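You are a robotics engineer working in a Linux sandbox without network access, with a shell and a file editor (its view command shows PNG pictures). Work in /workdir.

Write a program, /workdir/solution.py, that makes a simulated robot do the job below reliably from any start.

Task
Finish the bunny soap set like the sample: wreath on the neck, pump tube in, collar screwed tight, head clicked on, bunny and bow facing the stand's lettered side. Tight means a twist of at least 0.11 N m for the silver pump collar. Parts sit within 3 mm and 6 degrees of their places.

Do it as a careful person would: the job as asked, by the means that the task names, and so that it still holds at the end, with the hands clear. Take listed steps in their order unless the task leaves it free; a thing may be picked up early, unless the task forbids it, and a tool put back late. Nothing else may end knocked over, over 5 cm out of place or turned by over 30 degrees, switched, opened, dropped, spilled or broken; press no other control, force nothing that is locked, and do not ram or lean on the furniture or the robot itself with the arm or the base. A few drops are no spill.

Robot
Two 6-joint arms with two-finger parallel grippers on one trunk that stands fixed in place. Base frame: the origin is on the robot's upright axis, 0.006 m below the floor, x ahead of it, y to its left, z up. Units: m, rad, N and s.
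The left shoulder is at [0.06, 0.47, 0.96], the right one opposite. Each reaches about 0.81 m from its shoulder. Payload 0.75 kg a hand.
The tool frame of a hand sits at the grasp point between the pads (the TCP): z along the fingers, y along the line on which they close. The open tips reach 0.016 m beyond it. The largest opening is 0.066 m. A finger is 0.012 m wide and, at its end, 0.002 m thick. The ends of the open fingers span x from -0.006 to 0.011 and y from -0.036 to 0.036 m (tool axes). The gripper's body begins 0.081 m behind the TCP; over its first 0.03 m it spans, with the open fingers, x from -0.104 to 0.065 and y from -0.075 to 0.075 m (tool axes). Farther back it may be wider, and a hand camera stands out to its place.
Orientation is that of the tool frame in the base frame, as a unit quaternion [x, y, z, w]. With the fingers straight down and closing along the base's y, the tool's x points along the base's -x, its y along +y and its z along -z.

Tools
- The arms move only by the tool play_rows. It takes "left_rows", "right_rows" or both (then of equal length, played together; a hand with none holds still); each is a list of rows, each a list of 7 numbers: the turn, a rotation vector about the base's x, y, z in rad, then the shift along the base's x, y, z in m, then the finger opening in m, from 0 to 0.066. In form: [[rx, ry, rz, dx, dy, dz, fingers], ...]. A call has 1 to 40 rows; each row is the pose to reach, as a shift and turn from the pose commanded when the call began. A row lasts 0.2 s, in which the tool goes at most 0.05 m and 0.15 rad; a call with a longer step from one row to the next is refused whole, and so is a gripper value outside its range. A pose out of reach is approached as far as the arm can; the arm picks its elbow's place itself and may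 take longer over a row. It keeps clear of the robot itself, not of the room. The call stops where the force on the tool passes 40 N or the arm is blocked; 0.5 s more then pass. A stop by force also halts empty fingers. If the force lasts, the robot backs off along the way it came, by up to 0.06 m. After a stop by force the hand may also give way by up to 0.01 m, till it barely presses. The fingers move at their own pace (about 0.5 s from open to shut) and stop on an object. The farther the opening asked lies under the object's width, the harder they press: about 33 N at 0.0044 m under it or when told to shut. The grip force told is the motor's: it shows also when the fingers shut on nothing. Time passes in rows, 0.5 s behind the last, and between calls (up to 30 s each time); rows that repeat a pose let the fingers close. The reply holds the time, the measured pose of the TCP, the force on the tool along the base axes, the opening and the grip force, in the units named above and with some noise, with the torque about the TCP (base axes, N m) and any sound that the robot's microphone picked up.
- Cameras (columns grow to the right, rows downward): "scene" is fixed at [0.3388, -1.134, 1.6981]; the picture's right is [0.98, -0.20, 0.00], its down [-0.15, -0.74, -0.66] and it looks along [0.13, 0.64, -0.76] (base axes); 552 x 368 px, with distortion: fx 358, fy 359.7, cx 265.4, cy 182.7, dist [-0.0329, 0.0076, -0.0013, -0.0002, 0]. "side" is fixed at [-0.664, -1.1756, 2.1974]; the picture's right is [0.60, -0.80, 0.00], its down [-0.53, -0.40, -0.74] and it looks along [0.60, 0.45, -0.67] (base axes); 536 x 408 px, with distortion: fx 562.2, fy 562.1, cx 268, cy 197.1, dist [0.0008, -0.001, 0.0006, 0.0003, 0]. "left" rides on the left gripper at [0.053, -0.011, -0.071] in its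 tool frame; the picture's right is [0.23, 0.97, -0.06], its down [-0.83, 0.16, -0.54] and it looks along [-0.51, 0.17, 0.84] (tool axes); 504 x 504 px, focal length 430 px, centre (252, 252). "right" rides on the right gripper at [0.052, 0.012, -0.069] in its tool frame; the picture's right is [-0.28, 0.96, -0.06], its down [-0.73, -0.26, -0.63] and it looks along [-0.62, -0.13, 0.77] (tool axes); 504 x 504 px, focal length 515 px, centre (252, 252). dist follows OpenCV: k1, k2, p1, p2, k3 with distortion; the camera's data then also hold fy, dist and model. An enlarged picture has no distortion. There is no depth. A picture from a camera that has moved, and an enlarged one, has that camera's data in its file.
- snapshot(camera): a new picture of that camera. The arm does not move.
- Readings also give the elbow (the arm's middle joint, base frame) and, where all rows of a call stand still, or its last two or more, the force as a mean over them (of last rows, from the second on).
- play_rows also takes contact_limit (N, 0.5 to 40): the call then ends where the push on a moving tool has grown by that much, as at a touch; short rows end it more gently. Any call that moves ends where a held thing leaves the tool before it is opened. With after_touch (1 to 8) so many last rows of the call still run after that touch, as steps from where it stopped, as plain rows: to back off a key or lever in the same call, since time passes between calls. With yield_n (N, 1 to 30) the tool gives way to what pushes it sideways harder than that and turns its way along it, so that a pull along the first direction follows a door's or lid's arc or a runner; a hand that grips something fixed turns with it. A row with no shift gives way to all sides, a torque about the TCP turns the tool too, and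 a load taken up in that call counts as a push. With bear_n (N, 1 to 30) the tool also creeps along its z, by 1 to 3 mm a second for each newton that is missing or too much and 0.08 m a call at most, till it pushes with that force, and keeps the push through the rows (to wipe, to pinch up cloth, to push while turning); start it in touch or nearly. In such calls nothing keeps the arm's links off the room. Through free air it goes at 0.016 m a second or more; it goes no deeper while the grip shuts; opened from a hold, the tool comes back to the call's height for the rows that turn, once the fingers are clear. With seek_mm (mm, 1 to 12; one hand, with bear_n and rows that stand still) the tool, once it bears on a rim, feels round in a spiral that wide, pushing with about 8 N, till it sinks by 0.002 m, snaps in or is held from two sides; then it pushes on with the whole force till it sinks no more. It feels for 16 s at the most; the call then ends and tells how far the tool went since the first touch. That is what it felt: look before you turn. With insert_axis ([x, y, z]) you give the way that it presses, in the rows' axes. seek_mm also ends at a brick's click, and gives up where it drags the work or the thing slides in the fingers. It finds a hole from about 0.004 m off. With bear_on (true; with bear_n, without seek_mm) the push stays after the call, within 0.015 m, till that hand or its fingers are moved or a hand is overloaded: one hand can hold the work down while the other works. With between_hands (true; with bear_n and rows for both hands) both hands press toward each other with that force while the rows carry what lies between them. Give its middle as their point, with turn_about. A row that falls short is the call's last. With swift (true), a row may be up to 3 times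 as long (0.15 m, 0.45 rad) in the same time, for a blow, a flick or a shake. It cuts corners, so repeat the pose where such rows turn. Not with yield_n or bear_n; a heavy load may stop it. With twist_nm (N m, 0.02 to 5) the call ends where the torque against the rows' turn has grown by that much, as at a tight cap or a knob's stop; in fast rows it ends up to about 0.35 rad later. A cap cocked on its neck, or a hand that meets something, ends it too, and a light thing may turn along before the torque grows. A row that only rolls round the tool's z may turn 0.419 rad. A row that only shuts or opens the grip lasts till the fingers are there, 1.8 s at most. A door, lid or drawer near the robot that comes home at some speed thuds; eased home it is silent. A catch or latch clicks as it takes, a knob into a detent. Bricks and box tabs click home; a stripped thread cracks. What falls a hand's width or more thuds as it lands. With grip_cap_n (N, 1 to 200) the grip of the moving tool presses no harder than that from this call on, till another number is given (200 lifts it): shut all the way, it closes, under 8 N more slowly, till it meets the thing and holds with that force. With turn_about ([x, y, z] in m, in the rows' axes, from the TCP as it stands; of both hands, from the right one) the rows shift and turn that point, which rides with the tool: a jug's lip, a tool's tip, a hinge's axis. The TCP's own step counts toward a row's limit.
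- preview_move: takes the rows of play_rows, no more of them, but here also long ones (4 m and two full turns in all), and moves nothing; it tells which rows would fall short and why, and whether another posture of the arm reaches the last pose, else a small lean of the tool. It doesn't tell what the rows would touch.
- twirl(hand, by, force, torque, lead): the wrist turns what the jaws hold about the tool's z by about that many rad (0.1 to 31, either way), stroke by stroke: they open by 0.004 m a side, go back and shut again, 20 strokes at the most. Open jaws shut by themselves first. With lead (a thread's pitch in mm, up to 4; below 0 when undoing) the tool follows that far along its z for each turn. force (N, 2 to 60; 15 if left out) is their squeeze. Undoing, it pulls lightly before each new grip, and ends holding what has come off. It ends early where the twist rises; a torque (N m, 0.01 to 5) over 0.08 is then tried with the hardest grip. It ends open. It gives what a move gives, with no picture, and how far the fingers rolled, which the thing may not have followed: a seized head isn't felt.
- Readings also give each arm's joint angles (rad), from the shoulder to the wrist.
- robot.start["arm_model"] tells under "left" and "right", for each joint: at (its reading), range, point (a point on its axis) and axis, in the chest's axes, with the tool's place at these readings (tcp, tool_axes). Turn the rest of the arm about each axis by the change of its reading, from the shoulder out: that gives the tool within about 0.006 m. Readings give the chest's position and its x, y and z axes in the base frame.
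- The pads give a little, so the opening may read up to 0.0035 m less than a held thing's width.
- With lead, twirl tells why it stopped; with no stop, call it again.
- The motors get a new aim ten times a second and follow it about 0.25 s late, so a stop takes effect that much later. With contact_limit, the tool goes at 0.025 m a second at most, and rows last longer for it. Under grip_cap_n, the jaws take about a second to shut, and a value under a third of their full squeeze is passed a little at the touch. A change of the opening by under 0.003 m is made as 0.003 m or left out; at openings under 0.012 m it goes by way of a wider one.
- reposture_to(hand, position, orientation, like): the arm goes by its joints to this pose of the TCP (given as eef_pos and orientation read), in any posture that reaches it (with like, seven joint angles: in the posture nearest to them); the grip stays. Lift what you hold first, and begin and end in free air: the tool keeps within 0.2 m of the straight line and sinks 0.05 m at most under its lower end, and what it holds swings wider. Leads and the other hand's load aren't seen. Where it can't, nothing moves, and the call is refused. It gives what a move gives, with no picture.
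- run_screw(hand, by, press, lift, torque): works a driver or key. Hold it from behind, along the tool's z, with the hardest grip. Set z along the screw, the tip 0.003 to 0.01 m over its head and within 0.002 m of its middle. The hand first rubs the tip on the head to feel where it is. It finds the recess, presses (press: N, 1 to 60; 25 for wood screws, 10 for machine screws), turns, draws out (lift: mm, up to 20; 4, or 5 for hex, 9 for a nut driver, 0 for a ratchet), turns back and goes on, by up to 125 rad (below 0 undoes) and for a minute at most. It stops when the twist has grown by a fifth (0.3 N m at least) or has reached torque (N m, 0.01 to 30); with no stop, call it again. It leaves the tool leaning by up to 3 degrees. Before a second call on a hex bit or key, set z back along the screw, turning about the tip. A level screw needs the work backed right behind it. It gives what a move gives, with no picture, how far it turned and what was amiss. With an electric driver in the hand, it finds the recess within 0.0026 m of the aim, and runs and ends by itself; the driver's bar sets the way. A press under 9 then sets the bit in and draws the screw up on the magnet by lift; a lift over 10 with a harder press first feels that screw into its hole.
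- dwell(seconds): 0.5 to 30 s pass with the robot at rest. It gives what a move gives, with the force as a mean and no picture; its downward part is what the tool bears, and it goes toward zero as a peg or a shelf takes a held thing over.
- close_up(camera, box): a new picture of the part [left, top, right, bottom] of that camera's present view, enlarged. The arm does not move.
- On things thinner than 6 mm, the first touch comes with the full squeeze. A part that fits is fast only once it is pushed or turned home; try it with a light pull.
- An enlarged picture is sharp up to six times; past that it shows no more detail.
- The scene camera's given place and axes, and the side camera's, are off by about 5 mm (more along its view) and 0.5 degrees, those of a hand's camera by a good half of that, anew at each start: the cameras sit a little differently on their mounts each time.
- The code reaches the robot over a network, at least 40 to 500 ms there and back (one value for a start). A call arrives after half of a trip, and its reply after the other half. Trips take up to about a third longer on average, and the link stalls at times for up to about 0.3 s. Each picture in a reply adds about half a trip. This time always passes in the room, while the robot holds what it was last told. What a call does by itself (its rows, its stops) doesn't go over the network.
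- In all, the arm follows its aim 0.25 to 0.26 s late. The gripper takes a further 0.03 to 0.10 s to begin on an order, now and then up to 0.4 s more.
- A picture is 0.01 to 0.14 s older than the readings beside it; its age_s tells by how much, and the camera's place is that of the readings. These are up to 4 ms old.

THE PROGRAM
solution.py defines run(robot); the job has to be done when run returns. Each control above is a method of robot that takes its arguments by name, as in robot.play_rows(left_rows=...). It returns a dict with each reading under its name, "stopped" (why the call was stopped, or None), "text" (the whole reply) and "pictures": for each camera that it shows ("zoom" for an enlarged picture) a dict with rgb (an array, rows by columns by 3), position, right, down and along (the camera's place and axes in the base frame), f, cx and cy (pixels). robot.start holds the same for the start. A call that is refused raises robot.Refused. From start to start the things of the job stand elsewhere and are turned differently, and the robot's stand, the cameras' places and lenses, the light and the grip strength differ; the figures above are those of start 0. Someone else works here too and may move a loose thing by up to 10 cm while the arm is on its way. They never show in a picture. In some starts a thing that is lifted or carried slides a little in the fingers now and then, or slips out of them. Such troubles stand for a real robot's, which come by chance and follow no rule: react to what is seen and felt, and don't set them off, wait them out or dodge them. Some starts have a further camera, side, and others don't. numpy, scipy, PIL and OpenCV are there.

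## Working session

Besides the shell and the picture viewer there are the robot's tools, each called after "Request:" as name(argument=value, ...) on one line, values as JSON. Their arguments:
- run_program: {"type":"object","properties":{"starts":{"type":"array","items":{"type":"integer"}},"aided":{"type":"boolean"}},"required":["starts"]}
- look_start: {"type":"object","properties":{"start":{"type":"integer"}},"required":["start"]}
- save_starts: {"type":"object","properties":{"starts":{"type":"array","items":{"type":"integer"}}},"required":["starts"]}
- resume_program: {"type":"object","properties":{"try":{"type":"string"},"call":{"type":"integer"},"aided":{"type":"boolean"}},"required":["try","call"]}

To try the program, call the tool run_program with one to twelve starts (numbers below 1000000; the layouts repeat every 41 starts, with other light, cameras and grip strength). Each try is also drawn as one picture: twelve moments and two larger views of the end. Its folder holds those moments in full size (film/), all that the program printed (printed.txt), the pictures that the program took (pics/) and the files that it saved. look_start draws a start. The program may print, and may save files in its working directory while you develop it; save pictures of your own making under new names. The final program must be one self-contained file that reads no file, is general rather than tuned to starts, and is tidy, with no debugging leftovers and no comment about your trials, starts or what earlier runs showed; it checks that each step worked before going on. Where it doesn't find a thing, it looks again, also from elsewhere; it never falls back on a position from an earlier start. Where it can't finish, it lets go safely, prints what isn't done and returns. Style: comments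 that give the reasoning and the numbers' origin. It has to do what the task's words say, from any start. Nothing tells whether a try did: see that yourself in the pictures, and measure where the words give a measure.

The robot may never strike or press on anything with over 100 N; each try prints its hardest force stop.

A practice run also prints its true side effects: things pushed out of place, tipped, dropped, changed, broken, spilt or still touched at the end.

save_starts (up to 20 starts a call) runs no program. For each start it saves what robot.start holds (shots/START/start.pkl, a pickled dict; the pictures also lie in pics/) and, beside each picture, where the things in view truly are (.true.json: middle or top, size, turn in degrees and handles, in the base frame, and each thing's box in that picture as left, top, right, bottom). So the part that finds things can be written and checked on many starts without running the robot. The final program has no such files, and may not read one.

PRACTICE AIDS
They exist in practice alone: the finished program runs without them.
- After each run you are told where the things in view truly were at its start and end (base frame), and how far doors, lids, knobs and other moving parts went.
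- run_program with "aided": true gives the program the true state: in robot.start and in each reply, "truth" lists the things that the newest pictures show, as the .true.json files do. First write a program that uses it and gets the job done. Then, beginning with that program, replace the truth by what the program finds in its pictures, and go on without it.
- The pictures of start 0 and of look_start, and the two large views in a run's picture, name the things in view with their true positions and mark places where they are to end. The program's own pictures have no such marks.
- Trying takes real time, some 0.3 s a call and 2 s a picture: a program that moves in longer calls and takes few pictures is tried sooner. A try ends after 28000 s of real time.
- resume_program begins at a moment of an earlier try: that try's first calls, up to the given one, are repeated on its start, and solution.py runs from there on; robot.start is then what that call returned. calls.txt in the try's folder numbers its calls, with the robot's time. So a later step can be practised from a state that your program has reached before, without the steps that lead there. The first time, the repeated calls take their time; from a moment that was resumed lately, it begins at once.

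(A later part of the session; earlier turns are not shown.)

```bash
cd /workdir && cat src/d_belief.py src/e_vision.py
```

```text
# ----------------------------------------------------------------------------------------------
# Where everything is: one Kalman filter for the things, the table and the arms' own errors
# ----------------------------------------------------------------------------------------------

def spread(tilt=0., turn=0., across=0., along=0.):
    """Standard deviations of a pose: degrees about x and y, about z; mm along x and y, along z."""
    return np.array([tilt * DEG, tilt * DEG, turn * DEG, across * MM, across * MM, along * MM])


def small(step):
    return pose(step[3:], step[:3])


class Belief:
    """The fits have about 1 mm of play, while the hands lie millimetres and degrees from their
    readings. So each arm gets a shifted base, joint offsets, a shifted camera and a `flex` that
    fades as it moves on; every picture of a known part corrects these along with the part."""

    FLEX = spread(.07, .07, .25, .3)
    WORK = pose((.3, 0, .9))  # the base's error is counted about the middle of the work

    def __init__(self, start):
        self.x, self.P = np.zeros(0), np.zeros((0, 0))
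        self.slots, self.parent, self.origin = {}, {}, {}
        self.ground = np.zeros((0, 2))  # outlines where parts have stood: between them is free table
        self.postures = {side: Posture(start, side) for side in SIGN}
        self.mounts = {side: inv(self.postures[side].read) @ camera_pose(start['pictures'][side])
                       for side in SIGN}
        self.add('size', [.05], 1.)
        self.add('table', [.008], .76)
        for side in SIGN:
            self.add(side + ' base', spread(.6, .5, 5, 5))
            self.add(side + ' joints', [.015, .015, .02, .045, .045, .045])
            self.add(side + ' mount', spread(.2, .2, 3, 6))
            self.add(side + ' flex', self.FLEX)
        for name in SHAPES:
            self.add(name, spread())
            self.forget(name)

    def __getitem__(self, name):
        return self.x[self.slots[name]]

    def add(self, name, sigma, value=0.):
        self.slots[name] = slice(len(self.x), len(self.x) + len(sigma))
        self.x = np.r_[self.x, np.full(len(sigma), value)]
        self.P = block_diag(self.P, np.diag(np.square(sigma)))

    @property
    def mm(self):
        """Metres per nominal millimetre of the parts."""
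        return self['size'][0] * MM

    @property
    def table(self):
        return self['table'][0]

    def up(self, height):
        return pose(UP * height * self.mm)

    def base(self, side):
        return self.WORK @ small(self[side + ' base']) @ pose(-self.WORK[:3, 3])

    def tool(self, posture):
        side = posture.side
        return (self.base(side) @ forward(side, posture.q + self[side + ' joints']) @ posture.finer
                @ small(self[side + ' flex']))

    def mount(self, side):
        return self.mounts[side] @ small(self[side + ' mount'])

    def camera(self, posture):
        return self.tool(posture) @ self.mount(posture.side)

    def where(self, name):
        """The true pose of a thing, of a hand ('left', 'right') or of the room (None)."""
        if name is None:
            return np.eye(4)
        if name in SIGN:
            return self.tool(self.postures[name])
        return self.where(self.parent[name]) @ self.origin[name] @ small(self[name])

    def between(self, frame, name):
        return inv(self.where(frame)) @ self.where(name)

    def riders(self, name):
        """All that rides on a thing or in a hand."""
        direct = [other for other, parent in self.parent.items() if parent == name]
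        return direct + [rider for other in direct for rider in self.riders(other)]

    def family(self, name):
        return [name] + self.riders(name)

    def read(self, reply):
        for side in SIGN:
            before, self.postures[side] = self.postures[side], Posture(reply, side)
            keep = np.exp(-norm((self.postures[side].q - before.q) * [1, 1, 1, 1, 1, .4]))
            slot = self.slots[side + ' flex']
            self.x[slot] *= keep
            self.P[slot] *= keep
            self.P[:, slot] *= keep
            self.P[slot, slot] += np.diag(self.FLEX ** 2) * (1 - keep ** 2)

    def save(self):
        return self.x.copy(), self.P.copy(), dict(self.parent), dict(self.origin)

    def restore(self, state):
        self.x, self.P, self.parent, self.origin = state

    def slope(self, function):
        """How function() changes with the state."""
        value, x, columns = function(), self.x, []
        for step in np.eye(len(x)) * 1e-6:
            self.x = x + step
            columns.append((function() - value) / 1e-6)
        self.x = x
        return np.transpose(columns)

    def put(self, name, parent, function, sigma=spread()):
        """From now on `name` rides on `parent`, at the pose function(), give or take sigma."""
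        T, slot = function(), self.slots[name]
        F = np.eye(len(self.x))
        F[slot] = self.slope(lambda: apart(np.eye(4), inv(T) @ function()))
        self.P = F @ self.P @ F.T
        self.x[slot], self.parent[name], self.origin[name] = 0, parent, T
        self.loosen(name, sigma)

    def hand_over(self, name, parent, sigma=spread()):
        self.put(name, parent, lambda: self.between(parent, name), sigma)

    def stand_on_table(self, name):
        self.put(name, None, lambda: pose((*self.where(name)[:2, 3], self.table), UP * yaw_of(self.where(name))),
                 spread(0, 3, 2, 0))

    def turn_axes(self, name, angle, staying):
        """A round thing's front turns out to lie elsewhere. Some of its riders stay as they were seen."""
        for rider in [other for other in staying if self.parent[other] == name]:
            self.put(rider, name, lambda: about_z(-angle) @ self.between(name, rider))
        self.put(name, self.parent[name], lambda: self.between(self.parent[name], name) @ about_z(angle))

    def loosen(self, name, sigma, about=None):
        """The thing may have moved by sigma, in its own axes or those of the pose `about`."""
        A = np.eye(4) if about is None else inv(self.where(name)) @ about
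        R, slot = A[:3, :3], self.slots[name]
        G = np.block([[R, 0 * R], [np.cross(A[:3, 3], R.T).T, R]]) * sigma
        self.P[slot, slot] += G @ G.T

    def forget(self, name):
        """What has not been found is kept behind the robot, where it is in nobody's way or view."""
        self.put(name, None, lambda: pose((-2, 0, 2)))

    def correct(self, slope, before, change, after):
        """Something with this slope and the covariance `before` was found off by `change`, and is
        now known with the covariance `after`."""
        gain = np.linalg.solve(before, slope @ self.P).T
        self.x = self.x + gain @ change
        self.P = self.P - gain @ (before - after) @ gain.T
        self.P = (self.P + self.P.T) / 2


# ----------------------------------------------------------------------------------------------
# Matching a shape's outline to the edges in a picture
# ----------------------------------------------------------------------------------------------

class Picture:
    """A hand camera's picture. `free` is 1 where the hand's own fingers are not. What is derived
    from it is large, and kept only for the pictures used last."""

    def __init__(self, rgb, f, centre, posture, free):
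        self.rgb, self.f, self.centre, self.posture, self.free = rgb, f, np.array(centre), posture, free

    def reduced(self, factor):
        """A smaller copy, in steps of a half octave."""
        steps = np.clip(np.round(-2 * np.log2(factor)), 0, 7)
        return self.resized(round(len(self.rgb) * 2 ** (-steps / 2))) if steps else self

    @lru_cache(6)
    def resized(self, side):
        rgb, free = (cv2.resize(a, (side, side), interpolation=cv2.INTER_AREA) for a in (self.rgb, self.free * 255))
        k = side / len(self.rgb)
        return Picture(rgb, self.f * k, self.centre * k, self.posture, free // 253)

    def pixels(self, points):
        return points[..., :2] / np.maximum(points[..., 2:], .004) * self.f + self.centre - .5

    def shows(self, pixels):
        x, y = np.clip(np.round(pixels).astype(int), 0, len(self.free) - 1).T
        return (self.free[y, x] > 0) & (pixels > 2).all(1) & (pixels < len(self.free) - 3).all(1)

    @property
    @lru_cache(5)
    def smooth(self):
        return cv2.GaussianBlur(np.float32(self.rgb), (0, 0), .8)

    @property
    @lru_cache(5)
    def edges(self):
        return edge_field(self.smooth) * self.free[..., None]

    def slide(self, pixels, normals, weights, reach):
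        """The agreement of an outline with the edges, for each shift of up to `reach` pixels."""
        field = np.pad(np.dstack([self.edges, self.free]), ((2 * reach,) * 2,) * 2 + ((0, 0),))
        windows = np.lib.stride_tricks.sliding_window_view(field, (2 * reach + 1,) * 2, (0, 1))
        corner = np.round(pixels).astype(int) + reach
        near = np.flatnonzero(((corner >= 0) & (corner < len(windows))).all(1))
        wanted = np.float32(np.c_[doubled(normals), np.ones(len(pixels))] * weights[:, None])
        sums = sum(np.einsum('nc,ncij->cij', wanted[k], windows[corner[k, 1], corner[k, 0]])
                   for k in np.array_split(near, 1 + reach ** 2 // 500))  # in batches, to save memory
        return (sums[0] + sums[1]) / np.maximum(sums[2], .7 * sums[2].max() + 1e-6)

    def agreement(self, pixels, normals, weights):
        """About 0.9 where the whole outline lies on sharp edges, 0 on chance ones."""
        agreed = np.sum(sample(self.edges, pixels[None])[0] * doubled(normals), 1)
        weights = weights * self.shows(pixels)
        return agreed @ weights / max(weights.sum(), 1e-6)

    def agreements(self, points, shifts, normals, weights):
        """The same for many shifted copies of an outline, given in the camera's axes."""
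        x, y, z = (np.add.outer(a, b, dtype=np.float32) for a, b in zip(shifts.T, points.T))
        k, (cx, cy) = np.float32(self.f) / z, np.float32(self.centre - .5)
        found = cv2.remap(self.edges, x * k + cx, y * k + cy, cv2.INTER_LINEAR).reshape(len(shifts), -1)
        return found @ np.float32(doubled(normals) * weights[:, None]).ravel() / weights.sum()

    def offsets(self, pixels, normals, reach):
        """How far along each normal the likeliest edge lies, and whether there is one."""
        steps = np.arange(-2.5 * reach - 2, 2.5 * reach + 2.01, .5)
        lines = pixels[:, None] + normals[:, None] * steps[:, None]
        beside = 1.5 * normals[:, None, ::-1] * [1, -1]
        colours = sum(sample(self.smooth, lines + k * beside, cv2.INTER_CUBIC) for k in (-1, 0, 1)) / 3
        rise = norm(colours[:, 2:] - colours[:, :-2], axis=2)
        a, b, c = rise[:, :-2], rise[:, 1:-1], rise[:, 2:]
        peak = (b > a) & (b >= c) & (b > 2.5)  # grey levels a pixel: just over the grain
        offset = steps[2:-2] + peak * .25 * (c - a) / np.maximum(2 * b - a - c, 1e-6)
        likely = peak * np.minimum(b, 20) * np.exp(-.5 * (offset / reach) ** 2)
        return offset[np.arange(len(pixels)), likely.argmax(1)], likely.max(1) > 0


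def sample(image, pixels, method=cv2.INTER_LINEAR):
    return cv2.remap(image, np.float32(pixels), None, method, borderMode=cv2.BORDER_REPLICATE)


def doubled(normals):
    """Directions with their angle doubled, so that dark-to-light and light-to-dark count alike."""
    x, y = normals.T
    return np.c_[x * x - y * y, 2 * x * y]


def edge_field(image):
    """Thinned colour edges as doubled directions. Their strength levels off from 6 grey levels a
    pixel on: white on white has to count nearly as much as white on the dark table."""
    field = np.zeros((*image.shape[:2], 2), np.float32)
    for colour in np.moveaxis(image, 2, 0):
        gx, gy = cv2.Sobel(colour, -1, 1, 0, scale=1 / 8), cv2.Sobel(colour, -1, 0, 1, scale=1 / 8)
        field += np.dstack([gx * gx - gy * gy, 2 * gx * gy])
    power, angle = norm(field, axis=2), np.arctan2(field[..., 1], field[..., 0]) / 2
    grid, across = np.dstack(np.indices(power.shape, np.float32)[::-1]), np.dstack([np.cos(angle), np.sin(angle)])
    ridge = (power >= sample(power, grid + across)) & (power >= sample(power, grid - across))
    return 3 * cv2.GaussianBlur(field * (ridge / (power + 36))[..., None], (0, 0), 1.2)


class Sighting:
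    """A shape as a camera should see it: at pose T in the camera's axes, `mm` metres to its
    millimetre, behind some (shape, pose) blockers. A `change` is a turn, a shift and a growth."""

    def __init__(self, shape, T, mm, blockers=()):
        self.shape, self.T, self.mm, self.blockers = shape, T, mm, blockers

    def outline(self, count, change=np.zeros(7)):
        eye = inv(stepped(self.T, change[:6]))[:3, 3] / self.mm
        points, tangents, weights = self.shape.outline(eye, count)
        seen = ~self.shape.hides(points, eye) & ~self.blocked(points, change)
        return points[seen], tangents[seen], weights[seen]

    def blocked(self, points, change=np.zeros(7)):
        hidden, points = np.zeros(len(points), bool), moved(stepped(self.T, change[:6]), points * self.mm)
        for shape, T in self.blockers:
            hidden |= shape.hides(moved(inv(T), points) / self.mm, inv(T)[:3, 3] / self.mm)
        return hidden

    def project(self, picture, outline, change=np.zeros(7)):
        """Pixels and normals of the outline, and how the pixels move with a further change."""
        T = stepped(self.T, change[:6])
        arms = outline[0] @ T[:3, :3].T * self.mm * (1 + change[6])
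        points, tangents = arms + T[:3, 3], outline[1] @ T[:3, :3].T
        depth = np.maximum(points[:, 2:], .004)
        flat = points[:, :2] / depth
        normals = unit(tangents[:, :2] - flat * tangents[:, 2:])[:, ::-1] * [-1, 1]
        shift = np.dstack([np.tile(np.eye(2), (len(flat), 1, 1)), -flat]) * picture.f / depth[..., None]
        motion = np.dstack([np.cross(arms[:, None], shift), shift, shift @ arms[..., None]])
        return picture.pixels(points), normals, motion

    def guesses(self, picture, outline, C):
        """The changes, out of the covariance C, that lay the outline on most edges."""
        pixels, normals, motion = self.project(picture, outline)
        shown = picture.shows(pixels)
        G = motion[shown].mean(0)
        S = G @ C @ G.T + np.eye(2)
        reach = int(min(3.3 * np.sqrt(np.linalg.eigvalsh(S)[1]), 110))
        shifts = np.dstack(np.mgrid[-reach:reach + 1, -reach:reach + 1][::-1])
        unlikely = .006 * np.sum(shifts @ inv(S) * shifts, 2)
        # Sliding covers the shift in the picture. What else can happen to the outline is drawn by lot.
        rest = C - C @ G.T @ inv(S) @ G @ C
        J = np.einsum('ni,nij->nj', normals, motion)[shown]
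        count = int(min(4 * np.mean(np.sum(J @ rest * J, 1)), 60))
        draws = np.random.default_rng(0).standard_normal((count, 7)) @ np.linalg.cholesky(rest).T * 1.2
        found = []
        for change in [np.zeros(7), *draws]:
            turned = self.outline(180, change) if norm(change[:3]) > .2 else outline
            scores = picture.slide(*self.project(picture, turned, change)[:2], turned[2], reach) - unlikely
            change[3:5] += np.linalg.solve(G[:, 3:5], shifts.reshape(-1, 2)[scores.argmax()])
            found.append((scores.max(), change))
        return [change for _, change in sorted(found, key=lambda f: -f[0])[:3]]

    def refine(self, stages, change, C):
        """Draws the outline onto the nearest edges, in ever finer (picture, reach) stages."""
        for k, (picture, reach) in enumerate(stages):
            if k % 3 == 0:
                outline = self.outline(320, change)
                if len(outline[0]) < 8:
                    return 0, change, C
            pixels, normals, motion = self.project(picture, outline, change)
            offsets, found = picture.offsets(pixels, normals, reach)
            weights = outline[2] * picture.shows(pixels)
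            # Neighbours err together: the outline counts as 25 points, each good to half a pixel.
            weights = weights * found / (1 + (2 * offsets / reach) ** 2) ** 1.5 * 100 / max(weights.sum(), 80)
            J = np.einsum('ni,nij->nj', normals, motion)
            after = inv(J.T * weights @ J + inv(C))
            change = change + after @ (J.T @ (weights * offsets) - inv(C) @ change)
        scores = [picture.agreement(*self.project(picture, outline, change)[:2], outline[2])
                  for picture, _ in stages[2:4]]
        return np.mean(scores), change, after

    def match(self, picture, C):
        """Agreement, change and its covariance; None if too little of the shape is in view."""
        outline = self.outline(180)
        pixels = self.project(picture, outline)[0]
        shown = picture.shows(pixels)
        if shown.sum() < 14 or self.T[2, 3] < 0:
            return None
        per_mm = picture.f * self.mm / moved(self.T, outline[0][shown].mean(0) * self.mm)[2]
        coarse = np.clip(40 / norm(pixels[shown].std(0)), 1 / per_mm, 2 / per_mm)
        fine = min(1, 5 / per_mm)  # the shapes are not known better than a fifth of a millimetre
        stages = [(picture.reduced(factor), reach) for factor, reach in
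                  [(coarse, 2.5), (coarse, 2), (coarse, 1.5), (np.sqrt(coarse * fine), 1.5), (fine, 1.5), (fine, 1.2)]]
        fits = [self.refine(stages, guess, C) for guess in self.guesses(stages[0][0], outline, C)]
        return max(fits, key=lambda fit: fit[0] - .003 * fit[1] @ inv(C) @ fit[1])


class Eyes:
    """Takes the hand cameras' pictures and feeds what they show to the belief."""

    SIDE = 504  # pixels
    # What one picture can be off by however well it matches: turn, shift, growth.
    FLOOR = np.diag(np.square([.006, .006, .006, .1 * MM, .1 * MM, .15 * MM, .003]))

    def __init__(self, robot, belief):
        self.robot, self.belief = robot, belief
        self.f = {side: robot.start['pictures'][side]['f'] for side in SIGN}

    def frame(self, side, opening, f=None, centre=(SIDE / 2, SIDE / 2)):
        """An empty picture that knows where the fingers are in it."""
        picture = Picture(None, f or self.f[side], centre, self.belief.postures[side],
                          np.ones((self.SIDE, self.SIDE), np.uint8))
        to_camera = inv(self.belief.mount(side))
        for which in (-1, 1):
            tip, middle, root = (np.array(finger(which, opening, z, .5)) for z in (16.6, -30, -60))
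            for corners in [(tip, middle), (middle, root, root + (14, 0, 16))]:  # a bulge near the root
                pixels = picture.pixels(moved(to_camera, np.vstack(corners) * MM))
                cv2.fillConvexPoly(picture.free, cv2.convexHull(np.int32(np.round(pixels))), 0)
        return picture

    def take(self, side, box=None):
        if box is None:
            shot = self.robot.snapshot(camera=side)['pictures'][side]
        else:
            shot = self.robot.close_up(camera=side, box=box)['pictures']['zoom']
        posture = self.belief.postures[side]
        posture.update(camera_pose(shot) @ inv(self.belief.mounts[side]))  # the arm settles after its reply
        picture = self.frame(side, posture.opening, shot['f'], (shot['cx'], shot['cy']))
        picture.rgb = np.asarray(shot['rgb'])
        return picture

    def mosaic(self, side):
        """The whole view at twice the resolution, from four enlarged quarters."""
        def joined(left, right):  # each has its own exposure
            gain = np.float32(np.median((left[:, -1] + 1.) / (right[:, 0] + 1.), 0) ** .5)
            return np.hstack([left / gain, right * gain]).swapaxes(0, 1)

        half = self.SIDE // 2
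        rows = [[self.take(side, [x, y, x + half, y + half]) for x in (0, half)] for y in (0, half)]
        rgb = joined(*[joined(left.rgb, right.rgb) for left, right in rows])
        free = np.block([[quarter.free for quarter in row] for row in rows])
        first = rows[0][0]
        return Picture(np.ascontiguousarray(rgb + .5, np.uint16), first.f, first.centre, first.posture, free)

    def close_up(self, side, *names, margin=8 * MM):
        """A picture enlarged round what is in view of these things."""
        frame = self.frame(side, self.belief.postures[side].opening)
        corners = []
        for name in names:
            sighting = self.sighting(name, self.belief.camera(frame.posture))
            pixels = sighting.project(frame, sighting.outline(180))[0]
            corners += [pixels[frame.shows(pixels)] + sign * margin * frame.f / norm(sighting.T[:3, 3])
                        for sign in (-1, 1)]
        corners = np.vstack(corners)
        half = int(max(np.ptp(corners, axis=0).max() / 2, self.SIDE / 12)) if len(corners) else self.SIDE
        if half > self.SIDE / 3:
            return self.take(side)
        x, y = np.clip((corners.min(0) + corners.max(0)) / 2, half, self.SIDE - half).astype(int).tolist()
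        return self.take(side, [x - half, y - half, x + half, y + half])

    def shape(self, name, whole):
        """The whole of a thing includes all that rides on it."""
        belief = self.belief
        if not whole or not belief.riders(name):
            return SHAPES[name]
        poses = {part: belief.between(name, part) for part in belief.family(name)}
        return Shape.joined(*[(SHAPES[part], pose(T[:3, 3] / belief.mm, T[:3, :3])) for part, T in poses.items()])

    def sighting(self, name, camera, whole=False):
        belief = self.belief
        own = belief.family(name) if whole else [name]
        seen = {other: inv(camera) @ belief.where(other) for other in belief.parent}
        middles = {other: moved(T, SHAPES[other].middle * belief.mm) for other, T in seen.items()}
        cones = {other: SHAPES[other].radius * belief.mm / norm(middle) for other, middle in middles.items()}
        blockers = [(SHAPES[other], T) for other, T in seen.items() if other not in own
                    and norm(unit(middles[other]) - unit(middles[name])) < cones[other] + cones[name]]
        return Sighting(self.shape(name, whole), seen[name], belief.mm, blockers)

    def learn(self, picture, sighting, predict, least):
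        """Matches a sighting; predict() gives its pose and size from the belief. Returns the
        agreement, or 0 if it doesn't fit."""
        def change():
            T, mm = predict()
            return np.r_[apart(sighting.T, T), mm / sighting.mm - 1]

        slope = self.belief.slope(change)
        stale = picture.posture is not self.belief.postures[picture.posture.side]  # its flex is forgotten
        before = slope @ self.belief.P @ slope.T + self.FLOOR + stale * np.diag(np.r_[spread(0, 0, .6, .6), 0] ** 2)
        score, found, after = sighting.match(picture, before) or (0, np.zeros(7), before)
        # 40 is far out in a chi-square of 7: the thing has moved, or this is something else.
        if score < least or found @ inv(before) @ found > 40:
            return 0
        self.belief.correct(slope, before, found, after)
        return score

    def measure(self, picture, name, whole=False):
        belief = self.belief
        return self.learn(picture, self.sighting(name, belief.camera(picture.posture), whole),
                          lambda: (inv(belief.camera(picture.posture)) @ belief.where(name), belief.mm), .35)

    def share(self, picture, name):
        """How much of a whole thing's outline is in view, of what lies over its foot."""
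        sighting = self.sighting(name, self.belief.camera(picture.posture), whole=True)
        outline = Sighting(sighting.shape, sighting.T, sighting.mm).outline(180)
        seen = picture.shows(sighting.project(picture, outline)[0]) & ~sighting.blocked(outline[0])
        return np.average(seen, weights=outline[2] * (outline[0][:, 2] >= 0))

    def measure_fingers(self, picture):
        """The fingers in their own camera's picture tell how that camera sits on the hand."""
        side, belief = picture.posture.side, self.belief
        whole = Picture(picture.rgb, picture.f, picture.centre, picture.posture, np.ones_like(picture.free))
        sighting = Sighting(finger_shape(picture.posture.opening), inv(belief.mount(side)), MM)
        return self.learn(whole, sighting, lambda: (inv(belief.mount(side)), MM), .4)

    def look(self, side, *names):
        """Measures these things in one picture. Returns those that are where they should be."""
        picture = self.close_up(side, *names)
        return [name for name in names if self.measure(picture, name)]

    def bunny(self, picture):
        """How far round the bottle the bunny is from the believed front; None if it doesn't show.
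        Its outline is slid round the belly until there is tan just inside and white just outside."""
        sighting = self.sighting('bottle', self.belief.camera(picture.posture))
        rim = np.linspace(BUNNY[:-1], BUNNY[1:], 4)[1:3].reshape(-1, 2)
        outward = np.tile(unit(np.diff(BUNNY, axis=0))[:, ::-1] * [-1, 1], (2, 1))
        angles = np.arange(-180, 180) * DEG
        tans = []
        for around, z in ((rim - .7 * outward).T, (rim + .7 * outward).T):
            points = on_belly(around + 29 * angles[:, None], z + 0 * angles[:, None])
            pixels = picture.pixels(moved(sighting.T, points * sighting.mm))
            colours = sample(picture.smooth, pixels)
            tans.append((colours[..., 0] - colours[..., 2]) / (colours.sum(2) + 30))
        points, pixels = points.reshape(-1, 3), pixels.reshape(-1, 2)
        facing = np.sum(unit(inv(sighting.T)[:3, 3] / sighting.mm - points) * unit(points * [1, 1, 0]), 1)
        seen = ((facing > .2) & picture.shows(pixels) & ~sighting.blocked(points)).reshape(len(angles), -1)
        scores = np.sum(np.tanh((tans[0] - tans[1]) / .04) * seen, 1) / np.maximum(seen.sum(1), .7 * len(rim))
        if scores.max() < .3:
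            return None
        return np.angle(np.maximum(scores - .8 * scores.max(), 0) @ np.exp(1j * angles))
```

```bash
cd /workdir && cat src/f_motion.py && cat dev.py y3.py b.sh rp2.py ed.py t8.py
```

```text
# ----------------------------------------------------------------------------------------------
# Moving the arms
# ----------------------------------------------------------------------------------------------

WIDEST = .066
DOWN = pose(turn=np.diag([-1., 1., -1.]))  # fingers down, the camera on the -x side
TIPS = np.array([3.6, 0, 16]) * MM  # midway between the fingers' ends


class Trouble(Exception):
    """A step did not work out; it may be tried again."""


class NoWay(Trouble):
    """The arms can't do that as things stand; nothing has moved."""


class Lost(Trouble):
    """A thing is not where it was."""

    def __init__(self, name):
        super().__init__(f'the {name} is not to be seen where it should be')
        self.name = name


def lattice(*spans, pitch=14):
    """Points on the surface of a box, from three (low, high) spans in mm."""
    grids = [np.linspace(a, b, int(abs(b - a) / pitch) + 2) for a, b in spans]
    return [p for p in itertools.product(*grids) if any(v in span for v, span in zip(p, spans))]


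# Rail, motor and wrist, the bracket on one side and the camera on the other, in the tool's axes.
HAND_BODY = MM * np.vstack([lattice((-20, 32), (-75, 75), (-108, -81), pitch=18),
                            lattice((-30, 30), (-30, 30), (-230, -108), pitch=31),
                            lattice((-110, -35), (-24, 24), (-140, -96), pitch=26),
                            lattice((42, 67), (-24, 24), (-92, -64), pitch=17)])


def hand_points(opening):
    fingers = [finger(side, opening, z) for side in (-1, 1) for z in (16, 10, 3, -5, -14, -25, -36)]
    roots = [lattice((-23, 35), (side * (opening / MM / 2 + 6), side * (opening / MM / 2 + 24)), (-97, -46),
                     pitch=20) for side in (-1, 1)]
    return np.vstack([np.vstack(fingers + roots) * MM, HAND_BODY])


def bulk_points(name):
    return np.vstack([rounded(half_x, half_y, r, z)[:-1:3] + (x, y, 0)
                      for x, y, half_x, half_y, r, bottom, top in BULK[name]
                      for z in np.linspace(bottom, top, int((top - bottom) / 20) + 2)])


def outside(hull, points):
    """How far points lie outside a convex outline on the table."""
    return (points[:, :2] @ hull.equations[:, :2].T + hull.equations[:, 2]).max(1)


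class Obstacles:
    """All that one arm has to keep clear of, as it stands now; `alone` if the other will make way."""

    def __init__(self, belief, side, ignore=(), alone=False):
        self.side, self.mm, self.table = side, belief.mm, belief.table
        skipped = {*ignore, *belief.riders(side)}
        boxes = [(inv(belief.where(name)), box) for name in belief.parent if name not in skipped
                 for box in BULK[name]]
        boxes.append((np.eye(4), np.array([0, 0, .18, .6, .01, 0, .84]) / self.mm))  # the robot's platform
        self.back, self.boxes = (np.array(column, float) for column in zip(*boxes))
        self.known = ConvexHull(np.vstack([belief.ground, [(0, -.6), (0, .6), (.18, -.5), (.18, .5)]]))
        other = belief.postures[OTHER[side]]
        self.other = KDTree([SHOULDER[other.side]] if alone else np.vstack(
            [moved(belief.tool(other), hand_points(other.opening)), self.forearm(other.side, other.q)]))

    @staticmethod
    def forearm(side, q):
        elbow, wrist, _ = links(side, q)
        across = unit(np.cross(wrist - elbow, UP))
        return np.vstack([np.linspace(elbow, wrist, 10) + .04 * out for out in (-UP, across, -across)])

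    def distances(self, points):
        """From each box to each point."""
        local = (points @ self.back[:, :3, :3].transpose(0, 2, 1) + self.back[:, None, :3, 3]) / self.mm
        x, y, half_x, half_y, r, bottom, top = self.boxes.T[..., None]
        out = np.hypot(np.maximum(abs(local[..., 0] - x) - half_x + r, 0),
                       np.maximum(abs(local[..., 1] - y) - half_y + r, 0)) - r
        over = np.maximum(bottom - local[..., 2], local[..., 2] - top)
        gaps = np.hypot(np.maximum(out, 0), np.maximum(over, 0)) + np.minimum(np.maximum(out, over), 0)
        return gaps * self.mm

    def gaps(self, T, q, points):
        """From the hand's points (tool axes) and the forearm to all that is near. The table only
        counts for the hand's body, since the fingers work right on it."""
        points = np.vstack([moved(T, points), self.forearm(self.side, q)])
        to_arm = self.other.query(points, distance_upper_bound=.1)[0].min() - .025  # the robot's own margin
        to_table = moved(T, HAND_BODY)[:, 2].min() - self.table
        # Craft supplies stand round the parts. They count as a bank that rises at 45 degrees to
        # 0.14 m; as it is only a guess, a hand may dip into it if there is no other way.
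        bank = np.minimum(outside(self.known, points) - .012, .14)
        to_bank = np.min(points[:, 2] - self.table - bank, where=bank > 0, initial=1)
        return np.r_[self.distances(points).min(1), to_arm, to_table, max(to_bank, to_bank / 6) + .006]


def line(A, B, axis=UP, laps=0, step=.012, turn=.1):
    """Poses from A (left out) to B. The tool's `axis` swings the short way while the tool twists
    round it, the short way or with a lap more or less."""
    a, b = A[:3, :3] @ axis, B[:3, :3] @ axis
    twist = rotvec((swing(a, b) @ A[:3, :3]).T @ B[:3, :3]) @ axis + 2 * np.pi * laps
    swung, shift = rotvec(swing(a, b)), B[:3, 3] - A[:3, 3]
    count = int(max(norm(shift) / step, np.hypot(twist, norm(swung)) / turn)) + 1
    return [pose(A[:3, 3] + shift * t, rot(swung * t) @ A[:3, :3] @ rot(axis * twist * t))
            for t in np.arange(1, count + 1) / count]


class Arm:
    """Takes true poses, and makes up for what the soft joints fall short by."""

    # Friction lets a joint stand still while its command turns round and crosses twice this
    # angle. These are the low ends of the range, so that making up for it doesn't overshoot.
    PLAY = np.array([.3, 10, 6, 2.5, 2.5, 1.5]) * 1e-3
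    STIFFNESS = np.array([130, 200, 180, 35, 55, 7.])  # N m/rad, from force readings against lead
    # Joint angles in the free air before the chest, with the wrist bent down and bent up.
    FLIP = {1: np.array([1.2, -.1, 1.9, 0, 1.3, 0]), -1: np.array([1.2, 0, 2.1, 0, -.6, 0])}

    def __init__(self, robot, belief, side):
        self.robot, self.belief, self.side = robot, belief, side
        self.opening = WIDEST
        self.aim = self.q  # what the joints are told
        self.way = np.zeros(6)  # where in its play each joint is, -1 to 1

    @property
    def posture(self):
        return self.belief.postures[self.side]

    @property
    def pose(self):
        return self.belief.where(self.side)

    @property
    def bent(self):
        return 1 if self.posture.q[4] >= 0 else -1

    @property
    def q(self):
        q = inverse(self.side, self.posture.read, self.bent)
        return self.posture.q if q is None else q

    @property
    def bias(self):
        """How far the joints' commands lead them, apart from the play."""
        return self.aim - self.q - self.PLAY * self.way

    @property
    def load(self):
        return next(iter(self.belief.riders(self.side)), None)

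    def solve(self, T, bent=None):
        """The joint readings at which the tool truly has the pose T; None if it is too far."""
        belief, side = self.belief, self.side
        q = inverse(side, inv(belief.base(side)) @ T @ small(-belief[side + ' flex']), bent or self.bent)
        return None if q is None else q - belief[side + ' joints']

    def reaches(self, T, slack=0., bent=None):
        """Like solve, within the joints' ranges. The elbow stays out of the unseen room beside."""
        q = self.solve(T, bent)
        if q is None:
            return None
        angles = q * [1, 1, 1, 1, np.sign(q[4]), 1]
        if (angles < LOWEST - slack).any() or (angles > HIGHEST + slack * np.array([1, .2, 1, 1, .3, .6])).any():
            return None
        return q if UPPER_ARM * np.sin(q[1] + CRANK) * np.sin(q[0]) > -.025 - .1 * slack else None

    def call(self, control, **arguments):
        reply = getattr(self.robot, control)(**arguments)
        self.belief.read(reply)
        return reply

    def send(self, targets, bias=None, **options):
        """Plays joint targets, a row each. A given bias replaces the present one, which is how a
        push is taken back."""
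        bias, previous, poses = self.bias if bias is None else bias, self.q, [forward(self.side, self.aim)]
        for q in targets:
            self.way, previous = np.clip(self.way + (q - previous) / .0025, -1, 1), q
            self.aim = q + bias + self.PLAY * self.way
            poses += line(poses[-1], forward(self.side, self.aim), step=.045, turn=.145)
        for k in range(0, len(poses) - 1, 40):
            rows = [[*apart(poses[k], T).round(6).tolist(), float(self.opening)] for T in poses[k + 1:k + 41]]
            reply = self.call('play_rows', **{self.side + '_rows': rows}, **options)
            miss = apart(self.posture.read, poses[k + len(rows)])
            fell_short = 'out of reach' in reply['text'] and (norm(miss[:3]) > .08 or norm(miss[3:]) > .02)
            if reply['stopped'] or fell_short:
                self.aim, self.way = self.q, np.zeros(6)  # the command is now the reading
                if 'torque grew' in str(reply['stopped']):
                    break
                raise Trouble(reply['stopped'] or f'the {self.side} arm fell short')
        return reply

    def fingers(self, opening, **options):
        self.opening = float(np.clip(opening, 0, WIDEST))
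        return self.send([self.q] * 3, **options)

    def glide(self, goal, step=.008, **options):
        """Straight to a pose near by."""
        targets = [self.solve(T) for T in line(self.pose, goal, step=step)]
        if any(q is None for q in targets):
            raise NoWay(f'out of the {self.side} arm\'s reach')
        return self.send(targets, **options)

    def trim(self, goal, point=TIPS, within=.5 * MM, tries=6):
        """Brings a point of the tool over its place, using the waist and the wrist alone: the
        shoulder and the elbow carry the arm and stick too much for steps under a millimetre."""
        for _ in range(tries):
            q, at = self.q, pose(point)
            error = apart(self.pose @ at, goal @ at)
            if norm(error[3:5]) < within and abs(error[2]) < .02:
                return True
            J = arm_jacobian(self.side, q)
            J[3:] += np.cross(J[:3].T, self.pose[:3, :3] @ point).T
            J[:, 1:3] = 0
            weights = 1 / np.array([.015, .015, .01, .2 * MM, .2 * MM, 2 * MM])
            self.send([q + .7 * np.linalg.lstsq(J * weights[:, None], error * weights, rcond=None)[0]])
        return False

    def sink(self, goal):
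        """Straight down to a pose, or until something bears the hand with 5 N more than the joints'
        friction does. Returns the height that is left."""
        free, friction = self.bias, np.clip(self.posture.force[2], 2, 5)
        for _ in range(12):
            left, push = self.pose[2, 3] - goal[2, 3], self.posture.force[2] - friction
            if left < .7 * MM or push > 5:
                break
            self.glide(raised(goal, max(left - 7 * MM, 0)), step=.003)
        if push > 3:
            self.send([self.q], free)
        return left

    def press(self, newtons, over=None):
        """Pushes down harder by that much, without the soft wrist bending away; and, if it has
        crept aside, most of the way back over the given pose."""
        q = self.q
        if over is not None:
            q = q + .7 * (self.solve(raised(over, self.pose[2, 3] - over[2, 3])) - self.solve(self.pose))
        return self.send([q] * 2, self.bias - newtons * arm_jacobian(self.side, self.q)[5] / self.STIFFNESS)

    def roll(self, angle, step=.14, lead=0., **options):
        """Turns about the tool's own axis, sinking by `lead` for each full turn."""
        sinking = (self.solve(raised(self.pose, -lead)) - self.solve(self.pose)) / (2 * np.pi)
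        change = (sinking + SIGN[self.side] * np.eye(6)[5]) * angle
        return self.send(np.linspace(self.q, self.q + change, int(abs(angle) / step) + 2)[1:], **options)

    def points(self):
        """The hand and its load, in the tool's axes."""
        belief = self.belief
        return np.vstack([hand_points(self.posture.opening)] + [
            moved(belief.between(self.side, name), bulk_points(name) * belief.mm)
            for name in belief.riders(self.side)])

    def routes(self, goal, axis):
        """Ways to a goal as lists of legs: up, across and down, and round by the shoulder where
        the arm is too short to rise."""
        start = self.pose

        def over(T, height):
            T = raised(T, max(height - T[2, 3], 0))
            outward = unit((T[:3, 3] - SHOULDER[self.side]) * [1, 1, 0])
            shifted = (pose(outward * d) @ T for d in (0, -.015, -.03, -.05, -.08, .03, .06))
            return next((S for S in shifted if self.reaches(S, .06) is not None), T)

        low, high = sorted([start[2, 3], goal[2, 3]])
        for height in [low, high] + [h for h in np.arange(high + .02, self.belief.table + .4, .025)]:
            A, B = over(start, height), over(goal, height)
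            for laps in (0, -1, 1):
                across = line(A, B, axis, laps)
                bows = np.sin(np.linspace(0, np.pi, len(across) + 1)[1:])
                for bend in (0, -.07, .07):
                    yield [line(start, A), [pose((bend * k, 0, 0)) @ T for k, T in zip(bows, across)], line(B, goal)]

    def plan(self, goal):
        """The best route, as legs of (joint angles, gap); short, but shy of things and the table."""
        obstacles, points = Obstacles(self.belief, self.side), self.points()

        def gap(T, q):
            return min(*obstacles.gaps(T, q, points), moved(T, points)[:, 2].min() - obstacles.table)

        if self.reaches(goal, .12) is None or gap(goal, self.solve(goal)) < MM:
            raise NoWay(f'the {self.side} arm can\'t get there')
        least = min(4 * MM, gap(self.pose, self.q) - MM, gap(goal, self.solve(goal)) - MM)

        def rated(route, limit):
            legs, cost, before = [], 0, self.q
            for poses in route:
                legs.append([])
                for T in poses:
                    q = self.reaches(T, .15)
                    if q is None or abs(q - before).max() > .6 or cost > limit:
                        return np.inf, None
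                    legs[-1].append((q, gap(T, q)))
                    if legs[-1][-1][1] < least:
                        return np.inf, None
                    cost, before = cost + 1 + 150 * np.exp(-max(legs[-1][-1][1], 0) / (4.5 * MM)), q
            return cost, legs

        best = np.inf, None
        upright = [self.belief.between(self.side, self.load)[:3, 2]] if self.load else []
        for axis in upright + [UP]:
            for route in self.routes(goal, axis):
                if sum(map(len, route)) < best[0]:
                    best = min(best, rated(route, best[0]), key=lambda option: option[0])
            if best[1]:
                return best[1]
        raise NoWay(f'no free way for the {self.side} arm')

    def travel(self, goal):
        """Each leg is a call of its own, so that no corner is cut; fast only where there is room."""
        for leg in self.plan(goal):
            if abs(leg[-1][0] - self.q).max() < .004:
                continue
            targets = [self.q]
            for (q, gap), (following, _) in zip(leg, leg[1:]):
                step = apart(forward(self.side, targets[-1]), forward(self.side, following))
                if norm(step[3:]) > min(gap, .037) or norm(step[:3]) > .13:
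                    targets.append(q)
            self.send(targets[1:] + [leg[-1][0]] * 2)

    def bend_wrist(self, bent):
        """A level hand at table height needs the wrist bent up (-1); all else has it bent down."""
        if self.bent != bent:
            self.travel(forward(self.side, self.FLIP[self.bent]))
            T = forward(self.side, self.FLIP[bent])
            self.call('reposture_to', hand=self.side, position=T[:3, 3].tolist(),
                      orientation=Rotation.from_matrix(T[:3, :3]).as_quat().tolist(),
                      like=np.insert(self.FLIP[bent], 2, 0).tolist())
            self.aim, self.way = self.FLIP[bent], np.zeros(6)

    def heading(self, place):
        return np.arctan2(*(place - SHOULDER[self.side])[1::-1])

    def park(self):
        place = np.array([.33, -SIGN[self.side] * .36, self.belief.table + (.38 if self.load else .29)])
        self.bend_wrist(1)
        if norm(self.pose[:3, 3] - place) > .04:
            self.travel(pose(place) @ about_z(self.heading(place)) @ DOWN)


# ---- development harness ----
import pickle, time, traceback, os
np.set_printoptions(precision=1, suppress=True, linewidth=200)
DEV = dict(n=0, log=[], fits=[], f=None)
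def say(*a):
    if DEV['f'] is None: DEV['f'] = open('dev.txt', 'w')
    print(DEV['n'], *a, file=DEV['f'], flush=True)
class Spy:
    def __init__(s, r): s.r = r; s.start = r.start; s.Refused = r.Refused
    def __getattr__(s, name):
        def f(**k):
            r = getattr(s.r, name)(**k); DEV['n'] += 1
            DEV['log'].append((name, k, {a: b for a, b in r.items() if a != 'pictures' or DEV['n'] < 45}))
            if 'truth' in r and r['truth']: DEV['truth'] = r['truth']
            if 'left_eef_pos' in r:
                h = DEV['h'] = k.get('hand') or ('left' if 'left_rows' in k else 'right' if 'right_rows' in k else DEV.get('h', 'left'))
                extra = {a: b for a, b in r.items() if not a.startswith(('left_', 'right_', 'chest')) and 'allow a turn' not in a and not a.startswith(('stopped in', 'head pan')) and a not in ('text', 'pictures', 'time', 'truth') and b is not None}
                say('!' if extra or name != 'play_rows' else '.', h[0], np.array(r[h + '_eef_pos']) * 1e3, 'F', *np.round(r[h + '_contact_force']).astype(int), 'T', r[h + '_wrist_torque'][2], 'o', round(r[h + '_opening'] * 1e3, 1), round(r[h + '_gripper_force']), {a: b for a, b in k.items() if 'rows' not in a} or '', extra or '')
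            return r
        return f
_match = Sighting.match
def _m(s, p, C):
    r = _match(s, p, C); name = next((n for n in SHAPES if SHAPES[n] is s.shape), 'other')
    if not DEV.get('quiet'):
        if r: say('fit', name, f'{r[0]:.2f} chi {r[1] @ inv(C) @ r[1]:.0f} {norm(r[1][:3]) / DEG:.1f}d {norm(r[1][3:6]) * 1e3:.1f}mm')
        o = s.outline(200, r[1]) if r else s.outline(200)
        if not hasattr(p, 'jpg'): p.jpg = cv2.imencode('.jpg', np.uint8(np.clip(p.rgb[:, :, ::-1], 0, 255)), [1, 80])[1]
        DEV['fits'].append((DEV['n'], name, r and r[0], p.jpg, s.project(p, o)[0], s.project(p, o, r[1])[0] if r else None))
    return r
Sighting.match = _m
def true_poses(truth, B):
    O = {}
    for t in truth:
        nm = {'set': 'sample'}.get(t['name'].split()[-1], t['name'].split()[-1])
        if nm in BULK and t['name'] not in ('soap dispenser bottle', 'paint bottle'):
            O[nm] = pose(np.r_[t['centre'][:2], B.table], [0, 0, t['yaw'] * DEG]) @ pose(np.array({'head': [-14.75, 0, 0], 'bow': [0, 3.4, 0], 'tube': [0, 0, 120]}.get(nm, [0, 0, 0])) * B.mm)
    return O
def tell(*names):
    for t in DEV.get('truth', []):
        if t['name'].split()[-1] in names and t['name'] not in ('soap dispenser bottle', 'paint bottle'): say('   TRUE', *[v for k, v in t.items() if k != 'size'])
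def checkpoint(job, tag):
    say('CHECKPOINT', tag)
    plain = lambda o: {k: v for k, v in vars(o).items() if k not in ('robot', 'belief', 'postures', 'eyes', 'arms', 'scout', 'planner', 'held', 'failed')}
    pickle.dump(dict(n=DEV['n'], B=plain(job.belief), arms={s: plain(a) for s, a in job.arms.items()}, start=job.robot.start, job=plain(job), planner=plain(job.planner), scout=plain(job.scout)), open(f'cp_{tag}.pkl', 'wb'))
def restore(robot, path, cls):
    d = pickle.load(open(path, 'rb')); now = robot.start; robot.start = d['start']; job = cls(robot); DEV['n'] = d['n']
    vars(job.belief).update(d['B']); vars(job).update(d['job']); vars(job.planner).update(d['planner']); vars(job.scout).update(d['scout'])
    if 'left_eef_pos' not in now: now = robot.dwell(seconds=.5)
    job.belief.postures = {s: Posture(now, s) for s in SIGN}
    for s, a in job.arms.items(): vars(a).update(d['arms'][s])
    return job
def brief(a):
    if isinstance(a, Arm): return a.side
    if isinstance(a, Move): return f'{a.side}/h{a.heading * 15}/p{PITCHES[a.pitch] / DEG:.0f}/t{a.turn * 15}/c{a.cost:.1f}'
    if isinstance(a, Target): return a.onto or str(a.at()[:2, 3] * 1e3)
    if isinstance(a, (float, np.floating)): return f'{a:.4g}'
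    if isinstance(a, (tuple, list)): return '(' + ' '.join(map(brief, a)) + ')'
    if isinstance(a, np.ndarray): return str((a[:3, 3] if a.ndim == 2 else a) * 1e3)
    return '' if callable(a) else str(a)
def trace(cls, *names, before=True):
    for n in names:
        def w(s, *a, _f=getattr(cls, n), _n=n, **k):
            if before: say('>', _n, brief(a))
            r = _f(s, *a, **k)
            if not before: say('<', _n, brief(a), '=', brief(r))
            return r
        setattr(cls, n, w)
trace(Job, 'grasp', 'inspect', 'place', 'release', 'hold_bottle', 'stroke', 'recover'); trace(Job, 'error', before=False); trace(Planner, 'choose', 'bench', before=False)
trace(Arm, 'sink', before=False)
_trim, _glide, _sink = Arm.trim, Arm.glide, Arm.sink
def lat(s, goal): return norm(apart(s.pose @ pose(DEV['pt']), goal @ pose(DEV['pt']))[3:5]) * 1e3
def _t(s, goal, point=TIPS, *a):
    DEV['pt'] = point; n = DEV['n']; e = lat(s, goal); r = _trim(s, goal, point, *a); say(f'trim {e:.1f} {DEV["n"] - n} {lat(s, goal):.1f} q3 {s.q[2]:.2f}'); return r
def _g(s, goal, *a, **k):
    r = _glide(s, goal, *a, **k)
    if k.get('step') == .003: say(f'step {lat(s, goal):.1f} {(s.pose[2, 3] - goal[2, 3]) * 1e3:.1f}')
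    return r
Arm.trim, Arm.glide = _t, _g
_seek = Scout.seek
def _s(s, name, *a):
    DEV['quiet'] = True; r = _seek(s, name, *a); DEV['quiet'] = False; say('seek', name, r, brief(s.belief.where(name)), round(yaw_of(s.belief.where(name)) / DEG)); return r
Scout.seek = _s
trace(Eyes, 'bunny', before=False); trace(Scout, 'view', before=False)
def short(t):
    nm = {'set': 'sample'}.get(t['name'].split()[-1], t['name'].split()[-1])
    return nm if nm in BULK and t['name'] not in ('soap dispenser bottle', 'paint bottle') else None
_attempt = Job.attempt
def _a(s, title, step):
    checkpoint(s, title.replace(' ', '_').replace("'", '')[:14]); r = _attempt(s, title, step)
    say('DONE' if r else 'FAILED', title, *[(short(t), *t['centre'][:2], t['foot_top_z'][0], t['yaw'], t['tilt']) for t in DEV.get('truth', []) if short(t) and (short(t) in title or short(t) == 'bottle')])
    return r
Job.attempt = _a
def _pot(self, name, T, sigma):
    height = (T[2, 3] - self.table) / self.mm
    self.put(name, None, lambda: pose((*T[:2, 3], self.table + height * self.mm), T[:3, :3]), sigma)
Belief.put_on_table = _pot
def aided_survey(job):
    job.scout.seen = {s: {'stand', 'fingers'} for s in SIGN}
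    job.scout.missing = set()
    B = job.belief
    for n, T in true_poses(job.robot.start['truth'], B).items():
        B.put_on_table(n, T, spread(2 * (n == 'tube'), 2, 1, 2 * (n == 'tube'))); B.ground = np.vstack([B.ground, moved(T, bulk_points(n) * B.mm)[:, :2]])
    for h in ('right', 'left'):
        arm = job.arms[h]; P = np.array([.4, -SIGN[h] * .1, .78]); job.arms[OTHER[h]].park()
        for dy, pitch in ((0, -.1), (-.7 * SIGN[h], .05)):
            eye = B.mount(h)[:3, 3]; arm.travel(pose(P) @ leaning(arm.heading(P) + dy, pitch) @ pose(-eye - unit(TIPS - eye) * .38)); p = job.eyes.take(h); job.eyes.measure_fingers(p)
            for n in SHAPES: job.eyes.measure(p, n)
            for n in ('stand', 'bottle', 'tube'): job.eyes.look(h, n)
def harness(main):
    def run(robot):
        t = time.time(); c = time.process_time()
        try: main(Spy(robot))
        except BaseException: say(traceback.format_exc()); print(traceback.format_exc()[-900:])
        pickle.dump(dict(start=robot.start, log=DEV['log']), open('log.pkl', 'wb')); pickle.dump(DEV['fits'], open('fits.pkl', 'wb'))
        say('wall', time.time() - t, 'cpu', time.process_time() - c, 'MB', __import__('resource').getrusage(0).ru_maxrss // 1024)
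    return run
@harness
def run(robot):
    job = Job(robot); job.run()
    if robot.start.get('truth'):
        robot.snapshot(camera='scene')
        try: job.eyes.take(job.scout.view(job.belief.where('bottle')[:3, 3] + UP * .09, list(SEARCH), 50 * DEG, distance=.25))
        except Trouble: pass
        tell(*SEATS, 'stand')
#!/bin/bash
cat src/[a-z]_*.py dev.py ${1:-y1.py} > solution.py && python3 -m py_compile solution.py
# offline replay of a run from a checkpoint: replies come from the log, pictures from pics/
from lib import *
import json
exec(open('dev.py').read());checkpoint=lambda *a:None
class End(BaseException): pass
def load_pic(run,n,log):
    fs=[f for f in sorted(glob.glob(f'{run}/pics/*.png'),key=lambda f:int(f.split('/')[-1].split('_')[0])) if '/000_' not in f]
    f=fs[sum(l[0] in('snapshot','close_up') for l in log[:n])-1];d=json.load(open(f[:-3]+'json'));d['rgb']=cv2.imread(f)[:,:,::-1].copy();return {f[:-4].split('_')[-1]:d}
def resume(run,cp):
    d=pickle.load(open(f'{run}/log.pkl','rb'));log=d['log'];path=glob.glob(f'{run}/cp_{cp}*')[0];n0=pickle.load(open(path,'rb'))['n']
    class R:
        start=[d['start'],*[l[2] for l in log[:n0] if 'left_eef_pos' in l[2]]][-1]
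        class Refused(Exception): pass
        def __getattr__(s,name):
            def f(**k):
                if DEV['n']>=len(log) or (log[DEV['n']][0]=='play_rows')!=(name=='play_rows'): raise End(DEV['n'])
                r=dict(log[DEV['n']][2]);DEV['n']+=1
                if name in('snapshot','close_up'): p=list(load_pic(run,DEV['n'],log).values())[0];r['pictures']={'zoom':p,k['camera']:p}
                return r
            return f
    return restore(R(),path,Job),log
import glob
def F(f): return glob.glob(f'/workdir/src/{f}_*.py')[0] if len(f)==1 else f
def sub(f,a,b,n=1):
    f=F(f);s=open(f).read();assert s.count(a)==n or (n==0 and a in s),(f,a,s.count(a));open(f,'w').write(s.replace(a,b))
def cut(f,a,b,new):
    """replace from a up to (not including) b; b=None: to the end"""
    f=F(f);s=open(f).read();assert s.count(a)==1,(f,a,s.count(a));i=s.index(a);j=len(s) if b is None else s.index(b,i+1);open(f,'w').write(s[:i]+new+s[j:])
import rp2;from rp2 import *
rp2.say=lambda *a:None
job,log=resume('runs/029_start53','bottle_on');B=job.belief;om=job.eyes.measure;ims=[]
def m(p,n,whole=False):
    r=om(p,n,whole)
    if whole and n=='bottle':
        s=job.eyes.sighting(n,B.camera(p.posture),True);o=s.outline(600);px=s.project(p,o)[0]
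        im=np.uint8(np.clip(p.rgb[:,:,::-1],0,255));c=px.mean(0).astype(int);im=cv2.resize(im,None,fx=2,fy=2);im2=im.copy()
        for q in px: cv2.circle(im2,tuple(np.int32(q*2+1)),1,(0,0,255),-1)
        x,y=np.maximum(c*2-260,0)
        cv2.imwrite('v/a.jpg',np.hstack([im[y:y+520,x:x+520],im2[y:y+520,x:x+520]]));print(r,[(k,round(om(p,k),2)) for k in B.family(n)]);sys.exit()
    return r
job.eyes.measure=m
job.attempt(*job.steps()[-2])
```

```bash
cd /workdir && ls runs/032_start41 && awk '{print}' runs/032_start41/dev.txt | grep -n "" | sed -n '/ 36[0-9] /,$p' | head -70 | cut -c1-200
```

```text
calls.txt
cp_bottle_within_.pkl
cp_bow_on.pkl
cp_collar_on.pkl
cp_collar_screwed.pkl
cp_head_on.pkl
cp_pump_tube_in.pkl
cp_wreath_on_the_.pkl
dev.txt
film
film.png
fits.pkl
log.pkl
pics
printed.txt
solution.py
```

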